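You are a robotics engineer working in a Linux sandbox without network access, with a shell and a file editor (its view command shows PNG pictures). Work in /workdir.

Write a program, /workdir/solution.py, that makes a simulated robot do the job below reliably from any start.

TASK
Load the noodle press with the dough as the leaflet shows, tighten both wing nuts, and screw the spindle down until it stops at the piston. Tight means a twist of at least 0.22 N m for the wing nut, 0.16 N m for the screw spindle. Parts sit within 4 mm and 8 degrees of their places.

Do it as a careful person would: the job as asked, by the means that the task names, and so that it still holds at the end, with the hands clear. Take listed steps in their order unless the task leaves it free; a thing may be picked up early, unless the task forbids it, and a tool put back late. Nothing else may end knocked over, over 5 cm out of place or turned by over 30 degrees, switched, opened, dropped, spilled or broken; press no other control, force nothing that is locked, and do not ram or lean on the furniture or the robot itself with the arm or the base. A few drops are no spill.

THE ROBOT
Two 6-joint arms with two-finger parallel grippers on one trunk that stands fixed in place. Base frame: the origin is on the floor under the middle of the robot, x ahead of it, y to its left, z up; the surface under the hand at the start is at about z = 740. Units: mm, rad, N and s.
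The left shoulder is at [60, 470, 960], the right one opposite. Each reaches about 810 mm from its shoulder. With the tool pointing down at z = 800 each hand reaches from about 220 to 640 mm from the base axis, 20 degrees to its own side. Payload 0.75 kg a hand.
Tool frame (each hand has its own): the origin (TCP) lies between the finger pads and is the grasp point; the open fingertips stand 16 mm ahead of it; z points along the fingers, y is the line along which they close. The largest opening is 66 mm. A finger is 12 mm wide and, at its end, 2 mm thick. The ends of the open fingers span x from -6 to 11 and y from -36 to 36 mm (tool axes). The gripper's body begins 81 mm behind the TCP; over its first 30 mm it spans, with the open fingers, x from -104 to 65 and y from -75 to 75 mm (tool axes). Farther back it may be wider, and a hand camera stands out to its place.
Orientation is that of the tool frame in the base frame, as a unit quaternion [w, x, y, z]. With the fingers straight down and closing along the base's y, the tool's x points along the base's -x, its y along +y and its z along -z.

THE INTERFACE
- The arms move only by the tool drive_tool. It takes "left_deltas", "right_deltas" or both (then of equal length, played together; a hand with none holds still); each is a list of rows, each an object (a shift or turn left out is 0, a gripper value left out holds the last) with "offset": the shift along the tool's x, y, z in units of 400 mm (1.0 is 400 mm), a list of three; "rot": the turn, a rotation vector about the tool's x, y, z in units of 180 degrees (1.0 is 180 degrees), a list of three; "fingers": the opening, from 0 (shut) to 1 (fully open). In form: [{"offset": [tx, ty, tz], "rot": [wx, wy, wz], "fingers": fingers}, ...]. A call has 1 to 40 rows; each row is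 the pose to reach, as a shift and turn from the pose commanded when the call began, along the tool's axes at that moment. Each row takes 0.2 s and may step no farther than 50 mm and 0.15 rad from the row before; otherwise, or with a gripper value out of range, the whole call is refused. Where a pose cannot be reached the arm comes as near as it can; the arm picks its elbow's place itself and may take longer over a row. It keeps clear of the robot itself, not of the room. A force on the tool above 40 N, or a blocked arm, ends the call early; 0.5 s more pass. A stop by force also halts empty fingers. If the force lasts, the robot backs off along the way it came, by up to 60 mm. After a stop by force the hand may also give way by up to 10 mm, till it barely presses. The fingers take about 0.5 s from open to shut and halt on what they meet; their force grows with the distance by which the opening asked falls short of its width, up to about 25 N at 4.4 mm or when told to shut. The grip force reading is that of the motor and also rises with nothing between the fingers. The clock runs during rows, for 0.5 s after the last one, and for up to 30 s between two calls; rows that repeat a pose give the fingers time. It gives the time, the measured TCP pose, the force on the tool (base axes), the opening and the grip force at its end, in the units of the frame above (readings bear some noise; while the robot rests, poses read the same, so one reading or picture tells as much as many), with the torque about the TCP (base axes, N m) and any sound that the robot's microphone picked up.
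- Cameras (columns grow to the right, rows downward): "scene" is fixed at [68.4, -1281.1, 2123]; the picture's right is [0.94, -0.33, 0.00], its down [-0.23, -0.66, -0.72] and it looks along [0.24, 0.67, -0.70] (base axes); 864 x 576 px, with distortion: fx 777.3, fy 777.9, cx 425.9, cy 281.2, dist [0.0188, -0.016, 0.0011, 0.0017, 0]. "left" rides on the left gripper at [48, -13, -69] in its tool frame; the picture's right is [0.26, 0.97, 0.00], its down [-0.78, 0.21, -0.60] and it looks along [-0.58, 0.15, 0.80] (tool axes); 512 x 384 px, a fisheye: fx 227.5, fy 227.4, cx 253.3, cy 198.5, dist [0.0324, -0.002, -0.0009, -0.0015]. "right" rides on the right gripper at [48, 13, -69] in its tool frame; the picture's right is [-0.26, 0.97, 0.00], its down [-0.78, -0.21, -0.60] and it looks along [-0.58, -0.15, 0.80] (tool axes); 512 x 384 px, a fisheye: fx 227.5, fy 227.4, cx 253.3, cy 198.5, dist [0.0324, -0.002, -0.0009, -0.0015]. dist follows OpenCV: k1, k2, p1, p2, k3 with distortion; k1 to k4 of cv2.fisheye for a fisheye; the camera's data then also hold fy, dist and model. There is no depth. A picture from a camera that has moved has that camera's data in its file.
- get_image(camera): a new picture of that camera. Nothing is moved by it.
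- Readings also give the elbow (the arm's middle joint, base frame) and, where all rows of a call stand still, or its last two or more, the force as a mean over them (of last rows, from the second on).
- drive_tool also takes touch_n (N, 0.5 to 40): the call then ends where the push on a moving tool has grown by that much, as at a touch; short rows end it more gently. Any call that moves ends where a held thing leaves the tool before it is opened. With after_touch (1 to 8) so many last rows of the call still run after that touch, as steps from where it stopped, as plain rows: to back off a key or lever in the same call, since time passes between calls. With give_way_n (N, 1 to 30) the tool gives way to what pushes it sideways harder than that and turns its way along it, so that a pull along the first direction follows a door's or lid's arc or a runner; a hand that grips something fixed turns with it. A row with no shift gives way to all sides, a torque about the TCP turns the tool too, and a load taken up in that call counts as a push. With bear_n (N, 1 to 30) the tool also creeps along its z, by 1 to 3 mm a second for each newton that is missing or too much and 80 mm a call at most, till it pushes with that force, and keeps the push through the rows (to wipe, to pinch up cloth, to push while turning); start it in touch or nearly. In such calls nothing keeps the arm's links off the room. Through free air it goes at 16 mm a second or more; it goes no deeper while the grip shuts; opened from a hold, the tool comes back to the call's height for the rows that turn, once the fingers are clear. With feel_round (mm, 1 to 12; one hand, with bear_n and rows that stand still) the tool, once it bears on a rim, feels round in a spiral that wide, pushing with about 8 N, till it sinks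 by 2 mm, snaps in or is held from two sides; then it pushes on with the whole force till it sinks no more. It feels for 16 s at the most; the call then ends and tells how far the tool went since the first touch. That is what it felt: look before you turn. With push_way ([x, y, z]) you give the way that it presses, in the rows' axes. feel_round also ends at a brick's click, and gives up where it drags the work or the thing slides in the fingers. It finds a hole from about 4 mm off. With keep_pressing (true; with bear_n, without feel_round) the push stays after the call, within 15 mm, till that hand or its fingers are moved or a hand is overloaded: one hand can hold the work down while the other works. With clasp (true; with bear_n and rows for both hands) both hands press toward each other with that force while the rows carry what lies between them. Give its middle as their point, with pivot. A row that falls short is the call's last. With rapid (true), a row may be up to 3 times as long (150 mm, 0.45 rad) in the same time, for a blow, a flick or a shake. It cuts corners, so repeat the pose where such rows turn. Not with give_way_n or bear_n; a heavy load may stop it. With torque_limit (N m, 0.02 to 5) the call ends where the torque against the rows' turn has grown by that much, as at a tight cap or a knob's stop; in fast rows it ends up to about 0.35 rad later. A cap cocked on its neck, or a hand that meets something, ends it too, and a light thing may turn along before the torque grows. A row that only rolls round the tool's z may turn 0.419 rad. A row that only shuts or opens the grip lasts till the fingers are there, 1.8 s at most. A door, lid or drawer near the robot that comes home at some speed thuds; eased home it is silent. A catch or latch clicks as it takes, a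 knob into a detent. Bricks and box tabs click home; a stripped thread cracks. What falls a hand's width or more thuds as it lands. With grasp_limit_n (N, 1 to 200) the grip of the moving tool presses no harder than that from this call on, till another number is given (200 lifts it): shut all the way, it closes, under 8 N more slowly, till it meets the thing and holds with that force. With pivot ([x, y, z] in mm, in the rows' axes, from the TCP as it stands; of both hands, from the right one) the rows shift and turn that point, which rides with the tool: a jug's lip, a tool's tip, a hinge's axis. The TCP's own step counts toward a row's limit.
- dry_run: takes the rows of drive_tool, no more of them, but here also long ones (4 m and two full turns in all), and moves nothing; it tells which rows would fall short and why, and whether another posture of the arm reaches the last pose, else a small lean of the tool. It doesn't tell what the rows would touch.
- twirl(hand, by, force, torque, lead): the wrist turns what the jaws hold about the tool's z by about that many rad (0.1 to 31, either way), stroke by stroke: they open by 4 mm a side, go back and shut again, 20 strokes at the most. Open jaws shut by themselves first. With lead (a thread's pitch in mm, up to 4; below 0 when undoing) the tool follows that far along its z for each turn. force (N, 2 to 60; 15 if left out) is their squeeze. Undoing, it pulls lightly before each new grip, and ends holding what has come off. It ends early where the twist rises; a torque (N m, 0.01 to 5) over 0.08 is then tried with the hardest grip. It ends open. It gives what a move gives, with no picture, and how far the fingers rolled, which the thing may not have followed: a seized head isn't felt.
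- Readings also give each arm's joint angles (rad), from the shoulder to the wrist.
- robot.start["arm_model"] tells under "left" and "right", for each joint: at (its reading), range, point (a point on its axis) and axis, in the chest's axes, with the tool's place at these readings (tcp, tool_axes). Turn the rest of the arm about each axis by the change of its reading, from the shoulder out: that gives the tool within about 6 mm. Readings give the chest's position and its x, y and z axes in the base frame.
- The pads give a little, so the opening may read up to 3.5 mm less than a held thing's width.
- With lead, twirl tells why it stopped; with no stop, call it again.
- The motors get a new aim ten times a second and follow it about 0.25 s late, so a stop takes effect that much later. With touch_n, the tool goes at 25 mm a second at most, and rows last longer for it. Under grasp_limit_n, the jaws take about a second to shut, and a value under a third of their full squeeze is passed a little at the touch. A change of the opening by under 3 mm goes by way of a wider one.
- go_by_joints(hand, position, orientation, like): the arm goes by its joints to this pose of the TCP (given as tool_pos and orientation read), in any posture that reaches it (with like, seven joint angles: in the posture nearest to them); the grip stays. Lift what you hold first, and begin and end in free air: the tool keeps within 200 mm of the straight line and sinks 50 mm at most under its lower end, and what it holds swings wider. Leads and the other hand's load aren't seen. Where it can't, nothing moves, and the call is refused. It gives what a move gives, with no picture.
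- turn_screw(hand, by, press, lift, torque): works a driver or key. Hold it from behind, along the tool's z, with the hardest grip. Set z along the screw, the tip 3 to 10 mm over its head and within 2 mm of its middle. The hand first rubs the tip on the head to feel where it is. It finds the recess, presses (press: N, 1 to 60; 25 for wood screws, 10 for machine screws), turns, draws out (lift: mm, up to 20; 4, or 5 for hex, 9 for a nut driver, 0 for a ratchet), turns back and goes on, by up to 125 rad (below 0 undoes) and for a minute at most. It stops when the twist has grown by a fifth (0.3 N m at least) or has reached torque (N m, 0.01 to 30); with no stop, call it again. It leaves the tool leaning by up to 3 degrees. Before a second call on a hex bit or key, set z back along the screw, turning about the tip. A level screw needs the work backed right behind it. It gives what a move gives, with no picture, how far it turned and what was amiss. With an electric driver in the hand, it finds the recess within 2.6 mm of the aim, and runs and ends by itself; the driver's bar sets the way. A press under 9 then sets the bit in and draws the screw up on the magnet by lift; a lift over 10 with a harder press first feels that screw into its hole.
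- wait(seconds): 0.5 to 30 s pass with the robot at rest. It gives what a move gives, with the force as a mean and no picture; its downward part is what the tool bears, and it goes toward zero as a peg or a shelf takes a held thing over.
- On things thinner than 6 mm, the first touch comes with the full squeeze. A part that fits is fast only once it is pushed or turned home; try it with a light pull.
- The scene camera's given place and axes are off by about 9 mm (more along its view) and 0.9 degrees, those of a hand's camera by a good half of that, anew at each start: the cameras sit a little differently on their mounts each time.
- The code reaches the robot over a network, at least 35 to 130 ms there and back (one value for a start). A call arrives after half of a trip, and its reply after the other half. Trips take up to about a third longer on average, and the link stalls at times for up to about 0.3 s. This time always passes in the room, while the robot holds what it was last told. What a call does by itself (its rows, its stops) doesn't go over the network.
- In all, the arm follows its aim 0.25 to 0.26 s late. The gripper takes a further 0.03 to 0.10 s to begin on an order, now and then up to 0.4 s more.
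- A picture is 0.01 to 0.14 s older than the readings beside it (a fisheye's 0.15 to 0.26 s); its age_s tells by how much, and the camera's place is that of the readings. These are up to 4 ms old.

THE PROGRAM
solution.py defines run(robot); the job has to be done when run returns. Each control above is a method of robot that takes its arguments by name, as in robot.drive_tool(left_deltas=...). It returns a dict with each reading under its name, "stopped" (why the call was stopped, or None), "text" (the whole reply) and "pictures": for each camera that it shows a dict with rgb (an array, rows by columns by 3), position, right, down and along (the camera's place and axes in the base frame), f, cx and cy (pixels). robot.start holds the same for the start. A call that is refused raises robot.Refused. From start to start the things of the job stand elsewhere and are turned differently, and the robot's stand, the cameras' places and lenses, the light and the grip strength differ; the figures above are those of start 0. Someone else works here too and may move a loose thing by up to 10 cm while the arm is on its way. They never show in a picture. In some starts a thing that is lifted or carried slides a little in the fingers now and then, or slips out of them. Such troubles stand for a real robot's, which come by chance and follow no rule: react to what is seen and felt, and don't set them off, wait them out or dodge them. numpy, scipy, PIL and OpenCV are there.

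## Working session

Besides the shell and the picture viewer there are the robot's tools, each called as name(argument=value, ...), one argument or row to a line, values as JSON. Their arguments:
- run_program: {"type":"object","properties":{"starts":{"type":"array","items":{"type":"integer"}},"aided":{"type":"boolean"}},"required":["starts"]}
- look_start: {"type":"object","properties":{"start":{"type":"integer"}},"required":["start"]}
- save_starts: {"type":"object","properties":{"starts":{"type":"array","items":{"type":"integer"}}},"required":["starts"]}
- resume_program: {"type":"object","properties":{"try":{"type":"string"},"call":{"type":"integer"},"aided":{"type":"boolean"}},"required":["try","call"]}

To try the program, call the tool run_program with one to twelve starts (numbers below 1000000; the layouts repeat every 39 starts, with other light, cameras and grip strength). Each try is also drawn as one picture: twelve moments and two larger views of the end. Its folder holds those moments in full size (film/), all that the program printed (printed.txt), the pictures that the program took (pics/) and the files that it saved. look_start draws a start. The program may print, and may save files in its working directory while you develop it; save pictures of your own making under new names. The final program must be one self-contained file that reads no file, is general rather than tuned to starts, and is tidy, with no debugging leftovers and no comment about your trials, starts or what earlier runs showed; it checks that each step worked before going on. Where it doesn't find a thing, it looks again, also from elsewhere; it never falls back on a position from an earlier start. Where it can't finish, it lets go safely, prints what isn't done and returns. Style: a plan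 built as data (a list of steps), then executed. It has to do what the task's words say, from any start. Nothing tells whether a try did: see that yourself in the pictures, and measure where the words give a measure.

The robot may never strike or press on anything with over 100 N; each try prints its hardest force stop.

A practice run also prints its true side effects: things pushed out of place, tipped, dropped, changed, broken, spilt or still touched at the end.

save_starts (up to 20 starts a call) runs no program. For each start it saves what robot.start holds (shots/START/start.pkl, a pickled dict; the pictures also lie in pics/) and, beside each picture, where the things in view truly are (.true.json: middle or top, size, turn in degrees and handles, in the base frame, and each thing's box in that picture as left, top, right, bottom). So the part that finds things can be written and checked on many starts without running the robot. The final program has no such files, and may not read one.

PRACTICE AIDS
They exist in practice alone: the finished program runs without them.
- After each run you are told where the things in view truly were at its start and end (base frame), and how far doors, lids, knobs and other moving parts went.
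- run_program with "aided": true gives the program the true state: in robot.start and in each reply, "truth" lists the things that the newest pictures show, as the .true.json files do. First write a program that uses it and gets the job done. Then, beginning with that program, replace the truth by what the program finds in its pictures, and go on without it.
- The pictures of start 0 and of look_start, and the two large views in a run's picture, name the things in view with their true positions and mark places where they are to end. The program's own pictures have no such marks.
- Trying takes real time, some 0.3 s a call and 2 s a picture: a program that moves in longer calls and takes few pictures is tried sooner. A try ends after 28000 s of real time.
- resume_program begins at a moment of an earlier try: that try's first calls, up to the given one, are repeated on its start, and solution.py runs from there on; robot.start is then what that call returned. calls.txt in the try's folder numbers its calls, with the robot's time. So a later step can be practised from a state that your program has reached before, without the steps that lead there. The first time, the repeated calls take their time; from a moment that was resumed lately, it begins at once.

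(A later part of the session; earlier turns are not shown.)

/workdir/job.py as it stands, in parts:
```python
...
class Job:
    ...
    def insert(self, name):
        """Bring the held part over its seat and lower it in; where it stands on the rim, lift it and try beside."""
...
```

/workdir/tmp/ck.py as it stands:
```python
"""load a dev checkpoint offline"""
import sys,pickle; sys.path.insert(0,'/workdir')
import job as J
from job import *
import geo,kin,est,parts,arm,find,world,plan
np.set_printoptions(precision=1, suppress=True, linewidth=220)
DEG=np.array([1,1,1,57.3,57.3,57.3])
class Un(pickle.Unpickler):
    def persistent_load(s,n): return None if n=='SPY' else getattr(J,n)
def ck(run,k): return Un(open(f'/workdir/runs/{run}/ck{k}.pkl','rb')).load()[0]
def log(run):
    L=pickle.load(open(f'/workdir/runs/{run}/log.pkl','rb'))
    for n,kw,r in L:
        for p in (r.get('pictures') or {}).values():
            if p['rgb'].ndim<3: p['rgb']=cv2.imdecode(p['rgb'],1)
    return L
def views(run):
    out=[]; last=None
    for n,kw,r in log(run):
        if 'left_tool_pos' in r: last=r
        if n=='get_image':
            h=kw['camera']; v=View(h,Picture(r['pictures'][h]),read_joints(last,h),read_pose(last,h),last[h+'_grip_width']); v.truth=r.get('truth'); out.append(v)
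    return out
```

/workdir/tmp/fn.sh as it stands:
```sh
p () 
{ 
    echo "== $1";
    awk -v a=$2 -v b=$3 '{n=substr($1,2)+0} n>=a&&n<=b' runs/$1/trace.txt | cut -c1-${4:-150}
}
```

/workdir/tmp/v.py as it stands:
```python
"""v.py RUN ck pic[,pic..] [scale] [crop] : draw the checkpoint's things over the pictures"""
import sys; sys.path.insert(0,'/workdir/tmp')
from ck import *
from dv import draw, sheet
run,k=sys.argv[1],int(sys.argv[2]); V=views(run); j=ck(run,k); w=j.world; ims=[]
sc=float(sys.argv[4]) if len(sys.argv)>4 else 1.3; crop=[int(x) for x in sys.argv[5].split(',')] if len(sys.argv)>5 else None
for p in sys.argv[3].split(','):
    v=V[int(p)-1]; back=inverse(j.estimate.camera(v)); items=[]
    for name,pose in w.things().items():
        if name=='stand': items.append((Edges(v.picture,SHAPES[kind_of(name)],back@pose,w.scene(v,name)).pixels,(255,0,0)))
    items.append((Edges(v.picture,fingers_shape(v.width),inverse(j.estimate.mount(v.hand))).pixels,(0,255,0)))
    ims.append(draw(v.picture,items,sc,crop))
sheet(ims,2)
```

```bash
cd /workdir && . tmp/fn.sh; p 039_start89 20 400 170 | grep -v "sight \(stand\|block\|saucer\|leaflet\|bar\|nut\|piston\|dough\|barrel\|spindle\)" | head -60; p 039_start105 176 260 170
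```

```text
== 039_start89
#33 t50  find stand True
#33 t50  find barrel True
#33 t50  find dough True
#33 t50   sight disc p14 0.95 [530.5 310.3] 0.0 d [-1.5  2.3] TRUE [532.0, 307.0] z40.0 yaw77.0 tilt0
#33 t50   sight disc p14 0.96 [530.1 309.6] 0.0 d [-0.4 -0.8] TRUE [532.0, 307.0] z40.0 yaw77.0 tilt0
#33 t50   sight disc p14 0.87 [529.7 309.3] 0.0 d [-0.4 -0.2] TRUE [532.0, 307.0] z40.0 yaw77.0 tilt0
#33 t50  find disc True
#33 t50  find spindle True
#33 t50  find block True
#33 t50  find bar True
#33 t50  find piston True
#33 t50  find saucer True
#33 t50  find leaflet True
#33 t50  find nut 1 True
#33 t50  find nut 2 True
#33 t50 STEP 2 lay the disc in the ring
#33 t50  plan disc left merit 3.5 lean -49 side 0 yaw -180
#36 t82   sight disc p15 0.88 [528.3 312. ] 60.0 d [-0.8  2.8] TRUE [532.0, 307.0] z40.0 yaw77.0 tilt0
#37 t85   alight hop30 [ 1.1 -0.4  1.7  0.   0.1  0.2] F [-8.3, 0.3, 3.0]
#38 t85   sight disc p16 0.88 [527.9 312.2] 60.0 d [-0.4  0.2] TRUE [532.0, 307.0] z40.0 yaw77.0 tilt0
#39 t86   grip [(51.5, 30.8)] F [[-5.6, -0.1, 3.1]]
#41 t88   held disc p17 0.82  d [ 0.5  0.  -0.2  0.   0.1  0. ]  tilt 0.4 TRUE [532.0, 306.0] z73.0 yaw77.0 tilt1
#42 t92 STOPPED stopped in row 10 (left hand): the held thing left the tool; the commanded pose is now the measured one
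#44 t94 RECOVER stopped in row 10 (left hand): the held thing left the tool; the commanded pose is now the measured one
#52 t109   sight disc p20 0.66 [510.7 281.8] -0.0 d [ 6.7 -2.2] TRUE [512.0, 280.0] z20.0 yaw97.0 tilt160
#52 t109   sight disc p20 0.55 [510.9 281.7] -0.0 d [ 0.3 -0.1] TRUE [512.0, 280.0] z20.0 yaw97.0 tilt160
#52 t109   sight disc p20 0.56 [510.8 281.2] -0.0 d [-0.1 -0.5] TRUE [512.0, 280.0] z20.0 yaw97.0 tilt160
#52 t109  find disc True
#52 t109  plan disc left merit 1.4 lean -14 side 0 yaw 0
#54 t147   sight disc p21 0.00 [510.8 281.2] 90.0 d [0. 0.] TRUE [512.0, 280.0] z20.0 yaw97.0 tilt160
#54 t147   sight disc p21 0.00 [510.8 281.2] 90.0 d [0. 0.] TRUE [512.0, 280.0] z20.0 yaw97.0 tilt160
#55 t148 RECOVER the disc is not where it was
#61 t163   sight disc p24 0.91 [517.8 304. ] 0.0 d [ 1.8 -0. ] TRUE [512.0, 280.0] z20.0 yaw97.0 tilt160
#61 t163   sight disc p24 0.00 [517.8 304. ] 0.0 d [0. 0.] TRUE [512.0, 280.0] z20.0 yaw97.0 tilt160
#61 t163   sight disc p24 0.00 [517.8 304. ] 0.0 d [0. 0.] TRUE [512.0, 280.0] z20.0 yaw97.0 tilt160
#61 t163  find disc True
#61 t163  plan disc left merit -0.1 lean -7 side 0 yaw 0
#63 t196   sight disc p25 0.00 [517.8 304. ] -105.0 d [0. 0.] TRUE [512.0, 280.0] z20.0 yaw97.0 tilt160
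#63 t196   sight disc p25 0.00 [517.8 304. ] -105.0 d [0. 0.] TRUE [512.0, 280.0] z20.0 yaw97.0 tilt160
#64 t197 RECOVER the disc is not where it was
#70 t210   sight disc p28 0.53 [506.2 282.8] 0.0 d [-1.8 -1.2] TRUE [512.0, 280.0] z20.0 yaw97.0 tilt160
#70 t210   sight disc p28 0.62 [506.9 282.4] -0.0 d [ 0.7 -0.4] TRUE [512.0, 280.0] z20.0 yaw97.0 tilt160
#70 t210   sight disc p28 0.62 [507.1 282.4] 0.0 d [0.2 0. ] TRUE [512.0, 280.0] z20.0 yaw97.0 tilt160
#70 t210  find disc True
#70 t210  plan disc left merit 3.5 lean -49 side 0 yaw -180
#72 t219   sight disc p29 0.33 [507.1 282.4] 75.0 d [0. 0.] TRUE [512.0, 280.0] z20.0 yaw97.0 tilt160
#72 t219   sight disc p29 0.34 [507.1 282.4] 75.0 d [0. 0.] TRUE [512.0, 280.0] z20.0 yaw97.0 tilt160
#73 t220 RECOVER the disc is not where it was
#79 t234   sight disc p32 0.91 [516.9 304.6] 0.0 d [0.9 0.6] TRUE [512.0, 280.0] z20.0 yaw97.0 tilt160
#79 t234   sight disc p32 0.89 [517.3 304.4] -0.0 d [ 0.4 -0.3] TRUE [512.0, 280.0] z20.0 yaw97.0 tilt160
#79 t234   sight disc p32 0.72 [517.2 304.4] -0.0 d [-0.1  0. ] TRUE [512.0, 280.0] z20.0 yaw97.0 tilt160
#79 t234  find disc True
#79 t234  plan disc left merit -0.4 lean 7 side 0 yaw -70
#81 t267   sight disc p33 0.00 [517.2 304.4] -105.0 d [0. 0.] TRUE [512.0, 280.0] z20.0 yaw97.0 tilt160
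#81 t267   sight disc p33 0.00 [517.2 304.4] -105.0 d [0. 0.] TRUE [512.0, 280.0] z20.0 yaw97.0 tilt160
#82 t268 RECOVER the disc is not where it was
#88 t281   sight disc p36 0.89 [516.8 300.4] 0.0 d [0.8 0.4] TRUE [512.0, 280.0] z20.0 yaw97.0 tilt160
#88 t281   sight disc p36 0.00 [516.8 300.4] 0.0 d [0. 0.] TRUE [512.0, 280.0] z20.0 yaw97.0 tilt160
#88 t281   sight disc p36 0.00 [516.8 300.4] 0.0 d [0. 0.] TRUE [512.0, 280.0] z20.0 yaw97.0 tilt160
== 039_start105
#176 t323   sight nut 1 p60 0.78 [ 334.7 -254.3] 18.8 d [-1.3  1.7] TRUE [332.0, -258.0] z0.0 yaw18.0 tilt0
#176 t323   sight nut 1 p60 0.80 [ 334.5 -254.1] 18.2 d [-0.2  0.2] TRUE [332.0, -258.0] z0.0 yaw18.0 tilt0
#176 t323   sight nut 1 p60 0.76 [ 334.4 -254.1] 18.0 d [-0.1 -0.1] TRUE [332.0, -258.0] z0.0 yaw18.0 tilt0
#176 t323  find nut 1 True
#176 t323  plan nut 1 right merit 8.1 lean 0 side 6 yaw -60
#179 t336   sight nut 1 p61 0.67 [ 335.3 -253.3] -162.2 d [0.9 0.8] TRUE [332.0, -258.0] z0.0 yaw18.0 tilt0
#180 t339   alight hop30 [-0.3  0.9  0.6  0.3 -0.1 -0.1] F [0.8, 0.8, 2.5]
#181 t339   sight nut 1 p62 0.55 [ 335. -253.] -161.6 d [-0.4  0.3] TRUE [332.0, -258.0] z0.0 yaw18.0 tilt0
#182 t340   grip [(17.2, 33.2)] F [[0.3, -1.1, 4.0]]
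#184 t342   held nut 1 p63 0.28 0.31 0.36 NONE tilt 0.4 TRUE [323.0, -254.0] z-4.0 yaw0.0 tilt118
#186 t345 RECOVER the nut 1 is not to be made out in the fingers
#193 t362   sight nut 1 p66 0.85 [ 326.2 -239.4] 0.4 d [-1.8 -3.6] TRUE [323.0, -256.0] z0.0 yaw1.0 tilt90
#193 t362   sight nut 1 p66 0.85 [ 326.2 -239. ] 0.6 d [0.  0.3] TRUE [323.0, -256.0] z0.0 yaw1.0 tilt90
#193 t362   sight nut 1 p66 0.83 [ 326.2 -238.9] 0.8 d [-0.   0.2] TRUE [323.0, -256.0] z0.0 yaw1.0 tilt90
#193 t362  find nut 1 True
#193 t362  plan nut 1 right merit 3.7 lean 0 side 48 yaw -120
#193 t362  plan nut 1 right merit 4.9 lean -0 side -48 yaw 0
#196 t372   sight nut 1 p67 0.41 [ 327.1 -238.5] 3.1 d [1.  0.3] TRUE [323.0, -256.0] z0.0 yaw1.0 tilt90
#197 t375   alight hop30 [ 0.  -0.4 -0.1 -0.2  0.   0.1] F [-2.9, -1.4, 3.5]
#198 t375   sight nut 1 p68 0.39 [ 327.1 -238.5] 3.1 d [0. 0.] TRUE [323.0, -256.0] z0.0 yaw1.0 tilt90
#198 t375   sight nut 1 p68 0.39 [ 327.1 -238.5] 3.1 d [0. 0.] TRUE [323.0, -256.0] z0.0 yaw1.0 tilt90
#199 t377 RECOVER the nut 1 is not where it was
#206 t391   sight nut 1 p71 0.84 [ 326.1 -239.3] 0.1 d [-1.9 -3.5] TRUE [323.0, -256.0] z0.0 yaw1.0 tilt90
#206 t391   sight nut 1 p71 0.86 [ 325.8 -239.3] 0.6 d [-0.3 -0. ] TRUE [323.0, -256.0] z0.0 yaw1.0 tilt90
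#206 t391   sight nut 1 p71 0.82 [ 325.8 -239.3] 0.8 d [0. 0.] TRUE [323.0, -256.0] z0.0 yaw1.0 tilt90
#206 t391  find nut 1 True
#206 t391  plan nut 1 right merit 4.1 lean 0 side 48 yaw -120
#206 t391  plan nut 1 right merit 5.8 lean -0 side -43 yaw 0
#209 t401   sight nut 1 p72 0.49 [ 327.4 -238.3] 2.3 d [1.5 1. ] TRUE [323.0, -256.0] z0.0 yaw1.0 tilt90
#210 t404   alight hop30 [-0.3 -0.7 -0.  -0.4 -0.1 -0.1] F [-3.0, -1.8, 2.8]
#211 t404   sight nut 1 p73 0.37 [ 327.4 -238.3] 2.3 d [0. 0.] TRUE [323.0, -256.0] z0.0 yaw1.0 tilt90
#211 t404   sight nut 1 p73 0.37 [ 327.4 -238.3] 2.3 d [0. 0.] TRUE [323.0, -256.0] z0.0 yaw1.0 tilt90
#212 t406 RECOVER the nut 1 is not where it was
#219 t420   sight nut 1 p76 0.86 [ 326.5 -239. ] 0.4 d [-1.5 -3.3] TRUE [323.0, -256.0] z0.0 yaw1.0 tilt90
#219 t420   sight nut 1 p76 0.84 [ 326.1 -238.9] 0.7 d [-0.3  0.1] TRUE [323.0, -256.0] z0.0 yaw1.0 tilt90
#219 t420   sight nut 1 p76 0.84 [ 326.2 -238.9] 0.9 d [0.1 0.1] TRUE [323.0, -256.0] z0.0 yaw1.0 tilt90
#219 t420  find nut 1 True
#219 t420  plan nut 1 right merit 3.8 lean 0 side 48 yaw -120
#219 t420  plan nut 1 right merit 5.1 lean -0 side -48 yaw 0
#222 t430   sight nut 1 p77 0.34 [ 326.2 -238.9] 0.9 d [0. 0.] TRUE [323.0, -256.0] z0.0 yaw1.0 tilt90
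#222 t430   sight nut 1 p77 0.51 [ 327.5 -237.3] 1.8 d [1.3 1.6] TRUE [323.0, -256.0] z0.0 yaw1.0 tilt90
#223 t433   alight hop30 [-0.7 -0.1 -0.  -0.1  0.2 -0. ] F [-3.2, -2.1, 4.3]
#224 t433   sight nut 1 p78 0.42 [ 327.8 -238. ] 2.1 d [ 0.4 -0.7] TRUE [323.0, -256.0] z0.0 yaw1.0 tilt90
#225 t436   alight hop10 [-0.9 -1.2 -0.  -0.   0.3 -0.1] F [-1.1, -1.3, 3.0]
#226 t438   grip [(37.2, 12.7)] F [[0.3, -1.0, 1.4]]
#228 t439   held nut 1 p79 0.49 0.57 0.59 MOVED d [ 0.1  0.1 -0.6 -4.  -2.4  3. ]  tilt 87.7 TRUE [324.0, -255.0] z36.0 yaw1.0 tilt90
#229 t441 RECOVER there is no free place for the nut 1
#230 t443 RECOVER there is no free place for the nut 1
#230 t443 FAILED there is no free place for the nut 1
#231 t445 RECOVER there is no free place for the nut 1
#232 t447 RECOVER there is no free place for the nut 1
#233 t448 RECOVER there is no free place for the nut 1
#234 t450 RECOVER there is no free place for the nut 1
#235 t452 RECOVER there is no free place for the nut 1
#236 t453 RECOVER there is no free place for the nut 1
```

```bash
cd /workdir && grep -H "left the tool" runs/0[23]*/trace.txt | grep STOPPED | sed 's/runs\///;s/\/trace.txt//' | cut -c1-170; ls runs/039_start89 runs/039_start89/film
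```

```text
031_start21:#89 t191 STOPPED stopped in row 4 (left hand): the held thing left the tool; the commanded pose is now the measured one
032_start8:#193 t350 STOPPED stopped in row 8 (right hand): the held thing left the tool; the commanded pose is now the measured one
032_start8:#246 t449 STOPPED stopped in row 9 (right hand): the held thing left the tool; the commanded pose is now the measured one
032_start8:#418 t747 STOPPED stopped in row 5 (right hand): the held thing left the tool; the commanded pose is now the measured one
033_start0:#258 t493 STOPPED stopped in row 2 (right hand): the held thing left the tool; the commanded pose is now the measured one
034_start65:#73 t139 STOPPED stopped in row 2 (left hand): the held thing left the tool; the commanded pose is now the measured one
035_start64:#375 t680 STOPPED stopped in row 1 (left hand): the held thing left the tool; the commanded pose is now the measured one
035_start68:#40 t90 STOPPED stopped in row 5 (left hand): the held thing left the tool; the commanded pose is now the measured one
036_start70:#48 t108 STOPPED stopped in row 7 (left hand): the held thing left the tool; the commanded pose is now the measured one
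036_start70:#62 t134 STOPPED stopped in row 10 (left hand): the held thing left the tool; the commanded pose is now the measured one
036_start71:#43 t103 STOPPED stopped in row 6 (left hand): the held thing left the tool; the commanded pose is now the measured one
037_start44:#100 t217 STOPPED stopped in row 7 (left hand): the held thing left the tool; the commanded pose is now the measured one
037_start44:#129 t278 STOPPED stopped in row 19 (left hand): the held thing left the tool; the commanded pose is now the measured one
038_start66:#144 t275 STOPPED stopped in row 5 (right hand): the held thing left the tool; the commanded pose is now the measured one
038_start81:#80 t172 STOPPED stopped in row 5 (left hand): the held thing left the tool; the commanded pose is now the measured one
038_start82:#99 t202 STOPPED stopped in row 5 (right hand): the held thing left the tool; the commanded pose is now the measured one
038_start83:#40 t90 STOPPED stopped in row 5 (left hand): the held thing left the tool; the commanded pose is now the measured one
038_start83:#110 t222 STOPPED stopped in row 5 (left hand): the held thing left the tool; the commanded pose is now the measured one
039_start109:#63 t139 STOPPED stopped in row 5 (left hand): the held thing left the tool; the commanded pose is now the measured one
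039_start89:#42 t92 STOPPED stopped in row 10 (left hand): the held thing left the tool; the commanded pose is now the measured one
runs/039_start89:
calls.txt
ck0.pkl
ck1.pkl
ck2.pkl
film
film.png
log.pkl
pics
printed.txt
solution.py
trace.txt

runs/039_start89/film:
00_0s.png
01_13s.png
02_26s.png
03_41s.png
04_79s.png
05_92s.png
06_109s.png
07_157s.png
08_210s.png
09_267s.png
10_314s.png
11_365s.png
```

```bash
cd /workdir && cat tmp/v.py >/dev/null; python3 - <<'E'
import sys; sys.path.insert(0,'tmp')
from ck import *
V=views('039_start89')
ims=[V[k].picture for k in (17,18,19,20,28)]
L=[r for n,kw,r in log('039_start89') if n=='get_image']
ims=[list(L[k]['pictures'].values())[0]['rgb'] for k in (17,18,19,28)]
im=np.vstack([np.hstack(ims[:2]),np.hstack(ims[2:])])
cv2.imwrite('tmp/m.png',cv2.resize(im[...,::-1],None,fx=1.4,fy=1.4))
print([t for t in V[19].truth if 'disc' in t['name'] or 'block' in t['name']])
E
```

```text
[{'name': 'noodle disc', 'centre': [512.0, 280.0, 774.0], 'size': [53.0, 53.0, 4.0], 'yaw': 97.0, 'tilt': 160, 'foot_top_z': [760.0, 789.0]}, {'name': 'parts block', 'centre': [525.0, 278.0, 760.0], 'size': [120.0, 70.0, 40.0], 'yaw': -103.0, 'tilt': 0, 'foot_top_z': [740.0, 780.0]}]
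```

View /workdir/tmp/m.png

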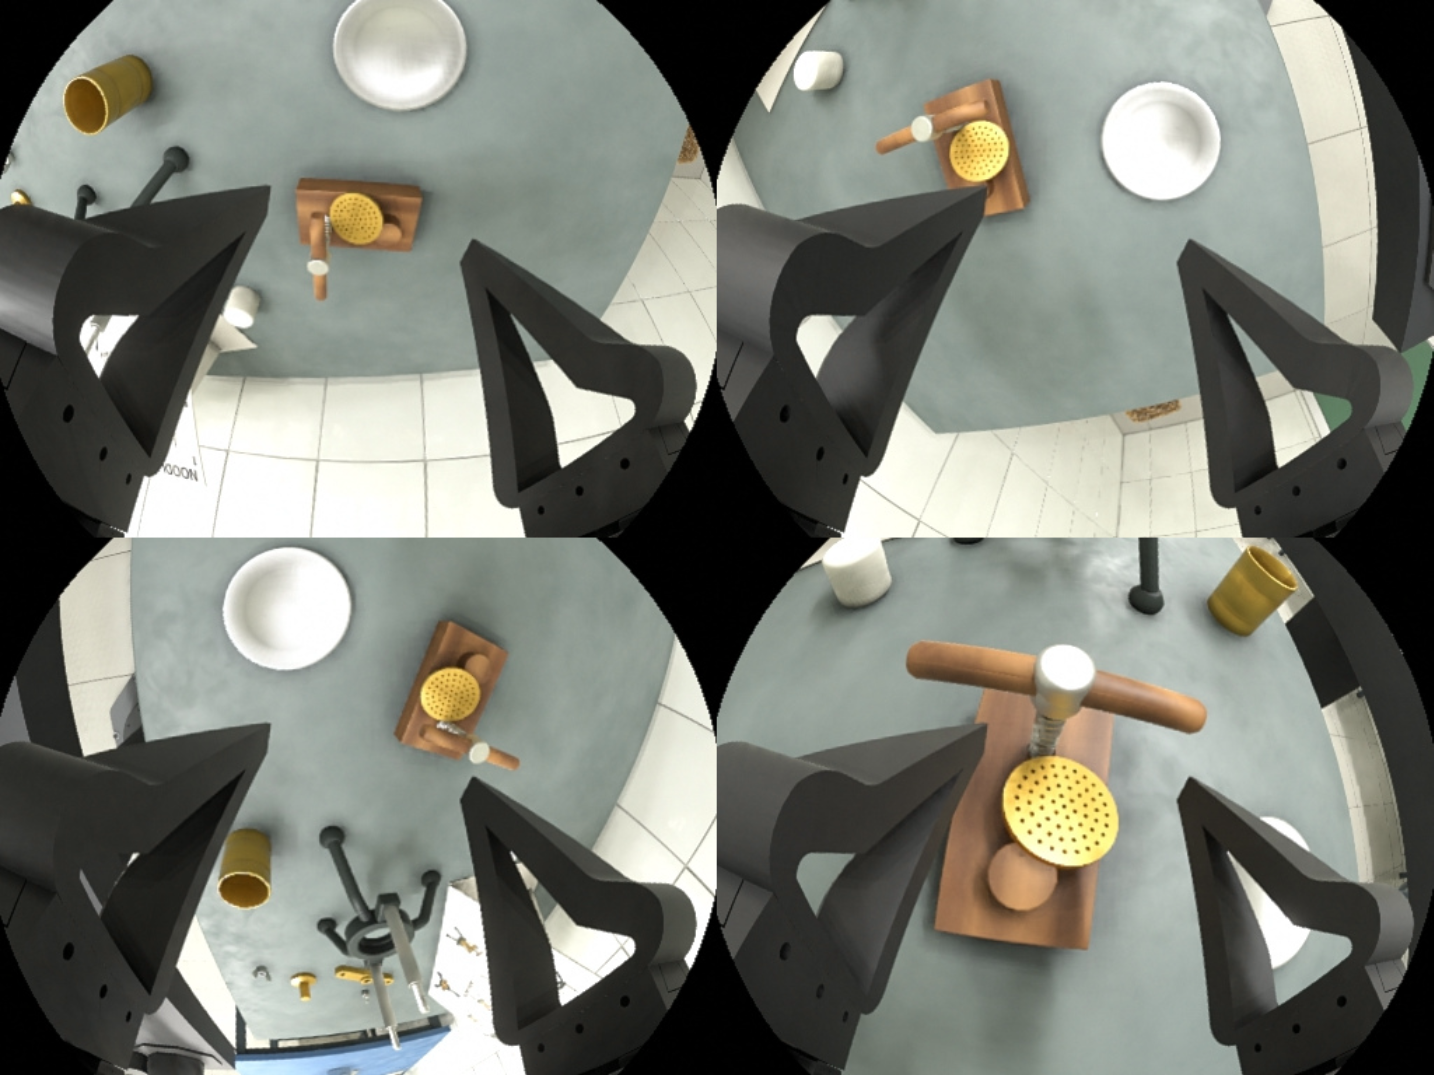

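```bash
cd /workdir && cat geo.py
```

```text
import contextlib
import functools
import itertools
import math
from collections import namedtuple

import numpy as np
import cv2
from scipy.linalg import block_diag
from scipy.spatial.transform import Rotation
from scipy.spatial import ConvexHull, cKDTree
from scipy.ndimage import map_coordinates

X, Y, Z = np.eye(3)
TABLE = 740.0


# ---------------------------------------------------------------- poses

def unit(v):
    v = np.asarray(v, float)
    return v / (np.linalg.norm(v, axis=-1, keepdims=True) + 1e-12)


def turn(vector):
    return Rotation.from_rotvec(vector).as_matrix()


def turn_of(matrix):
    return Rotation.from_matrix(matrix[:3, :3]).as_rotvec()


def frame(place=(0, 0, 0), axes=None):
    pose = np.eye(4)
    pose[:3, 3] = place
    if axes is not None:
        pose[:3, :3] = axes
    return pose


def upright(x, y, z, yaw=0.0):
    return frame((x, y, z), turn(Z * yaw))


def inverse(pose):
    return frame(-pose[:3, :3].T @ pose[:3, 3], pose[:3, :3].T)


def carry(pose, points):
    return np.asarray(points, float) @ pose[:3, :3].T + pose[:3, 3]


def nudge(pose, step):
    """The pose shifted by step[:3] and turned about its origin by step[3:], in the outer axes."""
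    return frame(pose[:3, 3] + step[:3], turn(step[3:]) @ pose[:3, :3])


def gap(pose, other):
    """The step that nudges other to pose."""
    return np.r_[pose[:3, 3] - other[:3, 3], turn_of(pose[:3, :3] @ other[:3, :3].T)]


def yaw_of(pose):
    return math.atan2(pose[1, 0], pose[0, 0])


def tilt_of(pose):
    return math.acos(np.clip(pose[2, 2], -1.0, 1.0))


def wrap(angle, period=2 * math.pi):
    return (angle + period / 2) % period - period / 2


def across(axis):
    u = unit(np.cross(axis, X if abs(axis[0]) < 0.9 else Y))
    return u, np.cross(axis, u)


# ---------------------------------------------------------------- solids

class Tube:
    """A round rod from a to b, with a bore if one is given."""

    def __init__(self, stuff, a, b, radius, bore=0.0, rims=(0, 1), count=None):
        self.stuff, self.a, self.b = stuff, np.array(a, float), np.array(b, float)
        self.radius, self.bore, self.rims = radius, bore, rims
        self.length = np.linalg.norm(self.b - self.a)
        self.axis = (self.b - self.a) / self.length
        self.round, self.long = count or (int(np.clip(2.5 * radius, 16, 60)), int(np.clip(self.length / 3.5, 2, 20)))

    def hit(self, eye, rays):
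        start = eye - self.a
        height, climb = start @ self.axis, rays @ self.axis
        climb = np.where(np.abs(climb) < 1e-9, 1e-9, climb)
        ends = -height / climb, (self.length - height) / climb
        flat = start - height * self.axis
        a, b = np.maximum(1 - climb ** 2, 1e-12), rays @ flat

        def span(radius):
            square = b * b - a * (flat @ flat - radius * radius)
            root = np.sqrt(np.maximum(square, 0))
            return np.where(square > 0, (-b - root) / a, np.inf), np.where(square > 0, (-b + root) / a, -np.inf)

        near, far = span(self.radius)
        near, far = np.maximum(near, np.minimum(*ends)), np.minimum(far, np.maximum(*ends))
        if self.bore:
            enter, leave = span(self.bore)
            near = np.where((near > enter) & (near < leave), leave, near)
        return np.where((near < far) & (near > 0), near, np.inf)

    def outline(self, eye):
        u, v = across(self.axis)
        angles = np.arange(self.round)[:, None] * 2 * math.pi / self.round
        out, along = np.cos(angles) * u + np.sin(angles) * v, np.cos(angles) * v - np.sin(angles) * u
        points, ways = [], []
        for rim in self.rims:
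            for radius in (self.radius, self.bore):
                if radius:
                    points.append((self.a, self.b)[rim] + radius * out)
                    ways.append(along)
        flat = eye - self.a
        flat = flat - (flat @ self.axis) * self.axis
        cosine = min(self.radius / (np.linalg.norm(flat) + 1e-9), 1.0)
        steps = (np.arange(self.long)[:, None] + 0.5) / self.long * self.length * self.axis
        for sign in (-1, 1):
            side = cosine * unit(flat) + sign * math.sqrt(1 - cosine ** 2) * np.cross(self.axis, unit(flat))
            points.append(self.a + steps + self.radius * side)
            ways.append(np.tile(self.axis, (self.long, 1)))
        return np.vstack(points), np.vstack(ways)


class Ball:
    def __init__(self, stuff, centre, radius, count=24):
        self.stuff, self.centre, self.radius, self.count = stuff, np.array(centre, float), radius, count

    def hit(self, eye, rays):
        start = eye - self.centre
        b = rays @ start
        square = b * b - start @ start + self.radius ** 2
        near = -b - np.sqrt(np.maximum(square, 0))
        return np.where((square > 0) & (near > 0), near, np.inf)

    def outline(self, eye):
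        distance = np.linalg.norm(eye - self.centre)
        axis, sine = (eye - self.centre) / distance, min(self.radius / distance, 1.0)
        u = unit(np.cross(axis, [0.3, 0.9, 0.01]))
        v = np.cross(axis, u)
        angles = np.arange(self.count)[:, None] * 2 * math.pi / max(self.count, 1)
        out = np.cos(angles) * u + np.sin(angles) * v
        return self.centre + self.radius * (sine * axis + math.sqrt(1 - sine ** 2) * out), np.cross(axis, out)


class Hull:
    """The convex hull of some corners; lines are the (corner, corner, samples) that show as edges."""

    def __init__(self, stuff, corners, lines=()):
        self.stuff, self.corners = stuff, np.array(corners, float)
        self.faces = np.unique(np.round(ConvexHull(self.corners).equations, 6), axis=0)
        points, ways = [np.zeros((0, 3))], [np.zeros((0, 3))]
        for i, j, count in lines:
            a, b = self.corners[i], self.corners[j]
            points.append(a + (np.arange(count)[:, None] + 0.5) / count * (b - a))
            ways.append(np.tile(unit(b - a), (count, 1)))
        self.points, self.ways = np.vstack(points), np.vstack(ways)

    def hit(self, eye, rays):
        height, climb = self.faces[:, :3] @ eye + self.faces[:, 3], rays @ self.faces[:, :3].T
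        reach = -height / np.where(np.abs(climb) < 1e-9, 1e-9, climb)
        near = np.where(climb < 0, reach, -np.inf).max(axis=1)
        far = np.where(climb >= 0, reach, np.inf).min(axis=1)
        return np.where((near < far) & (near > 0), near, np.inf)

    def outline(self, eye):
        return self.points, self.ways


class Placed:
    """A solid at a pose."""

    def __init__(self, solid, pose):
        self.stuff, self.solid, self.pose, self.back = solid.stuff, solid, pose, inverse(pose)

    def hit(self, eye, rays):
        return self.solid.hit(carry(self.back, eye), rays @ self.pose[:3, :3])

    def outline(self, eye):
        points, ways = self.solid.outline(carry(self.back, eye))
        return carry(self.pose, points), ways @ self.back[:3, :3]


def box(stuff, low, high, counts=(0, 0, 0)):
    corners = [[(low, high)[k >> axis & 1][axis] for axis in range(3)] for k in range(8)]
    lines = [(k, k | 1 << axis, counts[axis]) for axis in range(3) for k in range(8) if counts[axis] and not k >> axis & 1]
    return Hull(stuff, corners, lines)


def cast(scene, eye, rays):
    """Depth and stuff of what each ray meets first; scene is a list of (solids, pose)."""
    depth, stuff = np.full(len(rays), np.inf), np.zeros(len(rays), int)
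    for solids, pose in scene:
        own_eye, own_rays = carry(inverse(pose), eye), rays @ pose[:3, :3]
        for solid in solids:
            reach = solid.hit(own_eye, own_rays)
            stuff = np.where(reach < depth, solid.stuff, stuff)
            depth = np.minimum(depth, reach)
    return depth, stuff


NOTHING, IRON, POST, STEEL, BRASS, DOUGH, WOOD, FINGER, SHINE = range(9)


# ---------------------------------------------------------------- pictures

class Picture:
    """A camera's picture with its lens; all geometry here is in the camera's own frame."""

    def __init__(self, shot):
        self.rgb = np.asarray(shot['rgb'])
        self.focus, self.middle = np.array([shot['f'], shot.get('fy', shot['f'])]), np.array([shot['cx'], shot['cy']])
        self.lens, self.fisheye = np.array(shot.get('dist', np.zeros(5)), float), shot.get('model') == 'fisheye'
        axes = Rotation.from_matrix(np.column_stack([shot['right'], shot['down'], shot['along']])).as_matrix()
        self.told = frame(shot['position'], axes)
        self.colour = cv2.GaussianBlur(self.rgb.astype(np.float32), (0, 0), 0.6)
        self.glare = cv2.dilate((self.colour @ GREY > 243).astype(np.float32), np.ones((7, 7)))
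        self.height, self.width = self.rgb.shape[:2]

    def pixels(self, points):
        points = np.atleast_2d(points)
        k = self.lens
        if self.fisheye:
            side = np.hypot(points[:, 0], points[:, 1]) + 1e-9
            angle = np.arctan2(side, points[:, 2])
            s = np.minimum(angle, 1.6) ** 2
            flat = points[:, :2] * (angle * (1 + s * (k[0] + s * (k[1] + s * (k[2] + s * k[3])))) / side)[:, None]
        else:
            x, y = (points[:, :2] / np.maximum(points[:, 2:], 1e-6)).T
            s = np.minimum(x * x + y * y, 2.0)
            grow = 1 + s * (k[0] + s * (k[1] + s * k[4]))
            flat = np.column_stack([x * grow + 2 * k[2] * x * y + k[3] * (s + 2 * x * x),
                                    y * grow + 2 * k[3] * x * y + k[2] * (s + 2 * y * y)])
        return flat * self.focus + self.middle

    def rays(self, pixels):
        pixels = np.atleast_2d(pixels).astype(float)
        flat = (pixels - self.middle) / self.focus
        if not self.fisheye:
            for _ in range(4):
                flat = flat + (pixels - self.pixels(np.column_stack([flat, np.ones(len(flat))]))) / self.focus
            return unit(np.column_stack([flat, np.ones(len(flat))]))
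        bent = np.linalg.norm(flat, axis=1) + 1e-9
        angle, k = bent, self.lens
        for _ in range(4):
            s = angle ** 2
            angle = bent / (1 + s * (k[0] + s * (k[1] + s * (k[2] + s * k[3]))))
        return np.column_stack([flat * (np.sin(angle) / bent)[:, None], np.cos(angle)])

    def inside(self, pixels, margin=3):
        good = np.all((pixels > margin) & (pixels < [self.width - 1 - margin, self.height - 1 - margin]), axis=-1)
        if self.fisheye:
            good &= np.linalg.norm(pixels - self.middle, axis=-1) < 250 - margin
        return good

    def sample(self, pixels):
        flat = pixels.reshape(-1, 2).T[::-1]
        planes = [map_coordinates(self.colour[:, :, c], flat, order=1, mode='nearest') for c in range(3)]
        return np.stack(planes, axis=-1).reshape(pixels.shape[:-1] + (3,))


def outline_of(solids, eye):
    parts = [solid.outline(eye) for solid in solids]
    return np.vstack([p[0] for p in parts]), np.vstack([p[1] for p in parts])


class Edges:
    """The visible edge points of a model at a pose, with what lies on either side of each."""

    def __init__(self, picture, solids, pose, others=()):
        points, ways = outline_of(solids, inverse(pose)[:3, 3])
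        seen = carry(pose, points)
        pixels = picture.pixels(seen)
        along = picture.pixels(seen + 0.05 * ways @ pose[:3, :3].T) - pixels
        index = np.flatnonzero(picture.inside(pixels) & (seen[:, 2] > 0))
        points, seen, pixels, along = points[index], seen[index], pixels[index], unit(along[index])
        normals = np.column_stack([-along[:, 1], along[:, 0]])
        scene, distance = [(solids, pose)] + list(others), np.linalg.norm(seen, axis=1)
        probes = np.vstack([pixels + s * normals for s in (-1.5, -0.15, 0.15, 1.5)])
        depth, stuff = (a.reshape(4, -1) for a in cast(scene, np.zeros(3), picture.rays(probes)))
        near = np.minimum(depth, distance + 400)
        visible = np.maximum(near[1], near[2]) > distance - 0.6
        kink = np.abs(near[0] + near[3] - 2 * distance) > 0.7 * 1.5 * distance / picture.focus[0]
        keep = visible & ((kink & (stuff[0] != DOUGH)) | (stuff[0] != stuff[3]))
        self.index, self.points, self.pixels, self.normals = index[keep], points[keep], pixels[keep], normals[keep]
        self.behind, self.ahead = stuff[0, keep], stuff[3, keep]
        self.gleam = 1.0 * (self.ahead == BRASS) - (self.behind == BRASS)


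GREY = np.array([0.3, 0.5, 0.2])
YELLOW = np.array([0.6, 0.4, -1.0])
RED = np.array([1.2, -0.8, -0.4])


def contrast_rule(behind, ahead):
    """The colour change expected across an edge from one stuff to another; zero where it may be any."""
    if behind == ahead:
        return np.zeros(3)
    for stuff, colour in ((FINGER, -GREY), (BRASS, YELLOW), (WOOD, RED), (DOUGH, GREY), (SHINE, GREY), (IRON, -GREY)):
        if stuff in (behind, ahead):
            if stuff == IRON and POST in (behind, ahead):
                break
            return colour if stuff == ahead else -colour
    return np.zeros(3)


RULES = np.array([[contrast_rule(a, b) for b in range(9)] for a in range(9)])


def edge_scores(picture, edges, offsets):
    """How much each place along each edge point's normal looks like that edge, from 0 toward 1."""
    along = edges.normals[:, None, ::-1] * [1, -1]
    line = edges.pixels[:, None] + offsets[None, :, None] * edges.normals[:, None]
    wide = np.concatenate([line[:, :1] - np.array([1.0, 0.5])[:, None] * edges.normals[:, None], line,
                           line[:, -1:] + np.array([0.5, 1.0])[:, None] * edges.normals[:, None]], axis=1)
    colours = sum(picture.sample(wide + k * along) for k in (-1, 0, 1)) / 3
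    change = colours[:, 4:] - colours[:, :-4]
    rule = RULES[edges.behind, edges.ahead]
    score = np.where(rule.any(axis=1)[:, None], np.einsum('nsc,nc->ns', change, rule),
                     np.linalg.norm(change, axis=2) / math.sqrt(3))
    score = np.maximum(score, map_coordinates(picture.glare, line.T[::-1], order=0).T * edges.gleam[:, None] * (change @ GREY))
    level = (colours[:, 2:-2] @ GREY).mean(axis=1, keepdims=True)
    return np.maximum(score, 0) / (0.1 * level + 6) * picture.inside(line, 1)


def match(picture, edges, reach):
    """For each edge point the shift along its normal to the edge in the picture, and how sure that is."""
    offsets = np.arange(-math.ceil(reach) - 0.5, math.ceil(reach) + 0.6, 0.5)
    score = edge_scores(picture, edges, offsets)
    before, here, after = score[:, :-2], score[:, 1:-1], score[:, 2:]
    merit = np.where((here >= before) & (here > after), here / (1 + here), 0) * np.exp(-(offsets[1:-1] / reach) ** 2)
    rows, best = np.arange(len(score)), merit.argmax(axis=1)
    a, b, c = before[rows, best], here[rows, best], after[rows, best]
    shift = offsets[1:-1][best] + 0.25 * (a - c) / np.minimum(a - 2 * b + c, -1e-9) * (merit[rows, best] > 0)
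    return shift, np.where(merit[rows, best] > 0, b * b / (0.25 + b * b), 0)


def fit(picture, solids, pose, spread, others=(), reaches=(6, 4, 3, 2, 2), anchor=None):
    """Refine a model's pose in the camera's frame to the picture's edges.

    spread is a 6 x k matrix whose columns are the steps (as for nudge) that the pose may be off from the anchor,
    one standard deviation each. Gives the pose, the share of edge points that agree, and their information matrix.
    """
    anchor = pose if anchor is None else anchor
    state = np.linalg.lstsq(spread, gap(pose, anchor), rcond=None)[0]
    share, information = 0.0, np.zeros((6, 6))
    for reach in reaches:
        pose = nudge(anchor, spread @ state)
        edges = Edges(picture, solids, pose, others)
        if len(edges.points) < 8:
            return pose, 0.0, np.zeros((6, 6))
        shift, sure = match(picture, edges, reach)
        slope = slopes(picture, edges, pose)
        lever, step = slope @ spread, np.zeros(len(state))
        for width in (reach, reach / 2, max(reach / 3, 0.7), max(reach / 4, 0.6)):
            weight = sure / (1 + ((shift - lever @ step) / width) ** 2) ** 2 / 1.5 ** 2
            step = np.linalg.solve(lever.T * weight @ lever + np.eye(len(state)), lever.T * weight @ shift - state)
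        state = state + step
        share = float(np.mean(sure * (np.abs(shift - lever @ step) < 1.0)))
        information = slope.T * weight @ slope
    return nudge(anchor, spread @ state), share, information


def slopes(picture, edges, pose):
    """How far each edge point moves along its normal, in pixels, for a nudge of the pose."""
    seen = carry(pose, edges.points)
    shift = np.column_stack([np.sum((picture.pixels(seen + 0.01 * axis) - edges.pixels) * edges.normals, axis=1)
                             for axis in (X, Y, Z)]) / 0.01
    return np.hstack([shift, np.cross(seen - pose[:3, 3], shift)])


def search(picture, solids, pose, steps, others=()):
    """Of the pose nudged by each of the steps, the one whose edges agree best with the picture, and how well."""
    edges = Edges(picture, solids, pose, others)
    if len(edges.points) < 8:
        return pose, 0.0
    pick = np.linspace(0, len(edges.points) - 1, min(len(edges.points), 220)).astype(int)
    arms = edges.points[pick] @ pose[:3, :3].T
    turned = np.einsum('kij,nj->kni', Rotation.from_rotvec(steps[:, 3:]).as_matrix(), arms)
    pixels = picture.pixels((turned + (pose[:3, 3] + steps[:, :3])[:, None]).reshape(-1, 3)).reshape(len(steps), -1, 2)
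    good = picture.inside(pixels)
    cols, rows = (np.clip(np.rint(pixels[..., k]).astype(int), 0, n - 1) for k, n in enumerate((picture.width, picture.height)))
    soft = cv2.GaussianBlur(picture.colour, (0, 0), 1.2)
    level = 0.1 * soft @ GREY + 6
    slope_x, slope_y = (cv2.Sobel(soft, cv2.CV_32F, *way) / (2.5 * level[..., None]) for way in ((1, 0), (0, 1)))
    normals, rule = edges.normals[pick].astype(np.float32), RULES[edges.behind, edges.ahead][pick]
    change = slope_x[rows, cols] * normals[:, :1] + slope_y[rows, cols] * normals[:, 1:]
    score = np.where(rule.any(axis=1), np.einsum('knc,nc->kn', change, rule), 0.6 * np.linalg.norm(change, axis=2) / math.sqrt(3))
    score = np.where(picture.glare[rows, cols], np.maximum(score, edges.gleam[pick] * (change @ GREY)), score)
    merit = np.mean(good * score / (1 + np.abs(score)), axis=1)
    return nudge(pose, steps[merit.argmax()]), float(merit.max())


def lattice(*ranges):
    """All sums of one step from each range; a range is (six-vector, how far either way, how many values)."""
    steps = np.zeros((1, 6))
    for way, far, count in ranges:
        steps = (steps[:, None] + np.linspace(-far, far, count)[:, None] * way).reshape(-1, 6)
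    return steps


def shift_of(way):
    return np.r_[way, 0, 0, 0]


def spin_of(axis):
    return np.r_[0, 0, 0, axis]


def hunt(picture, solids, pose, spread, others=(), budget=9000):
    """Search three standard deviations round a pose, along the ways that show most in the picture; then fit."""
    edges = Edges(picture, solids, pose, others)
    if len(edges.points) < 12:
        return pose, 0.0, np.zeros((6, 6))
    _, sizes, ways = np.linalg.svd(slopes(picture, edges, pose) @ spread / math.sqrt(len(edges.points)), full_matrices=False)
    halves, best = np.floor(2.0 * sizes + 0.3), pose
    while halves.any():
        used = halves.copy()
        while np.prod(2 * used + 1) > budget:
            used = np.floor(used * 0.9)
        steps = lattice(*[(spread @ way, 1.5 * half / size, int(2 * count + 1))
                          for way, size, half, count in zip(ways, sizes, halves, used) if count])
        best, _ = search(picture, solids, best, steps, others)
        halves = np.where(used < halves, np.ceil(halves / (used + 1)), 0) if np.any(used < halves) else 0 * halves
    return fit(picture, solids, best, 3 * spread, others, (4, 3, 2, 2), pose)
```

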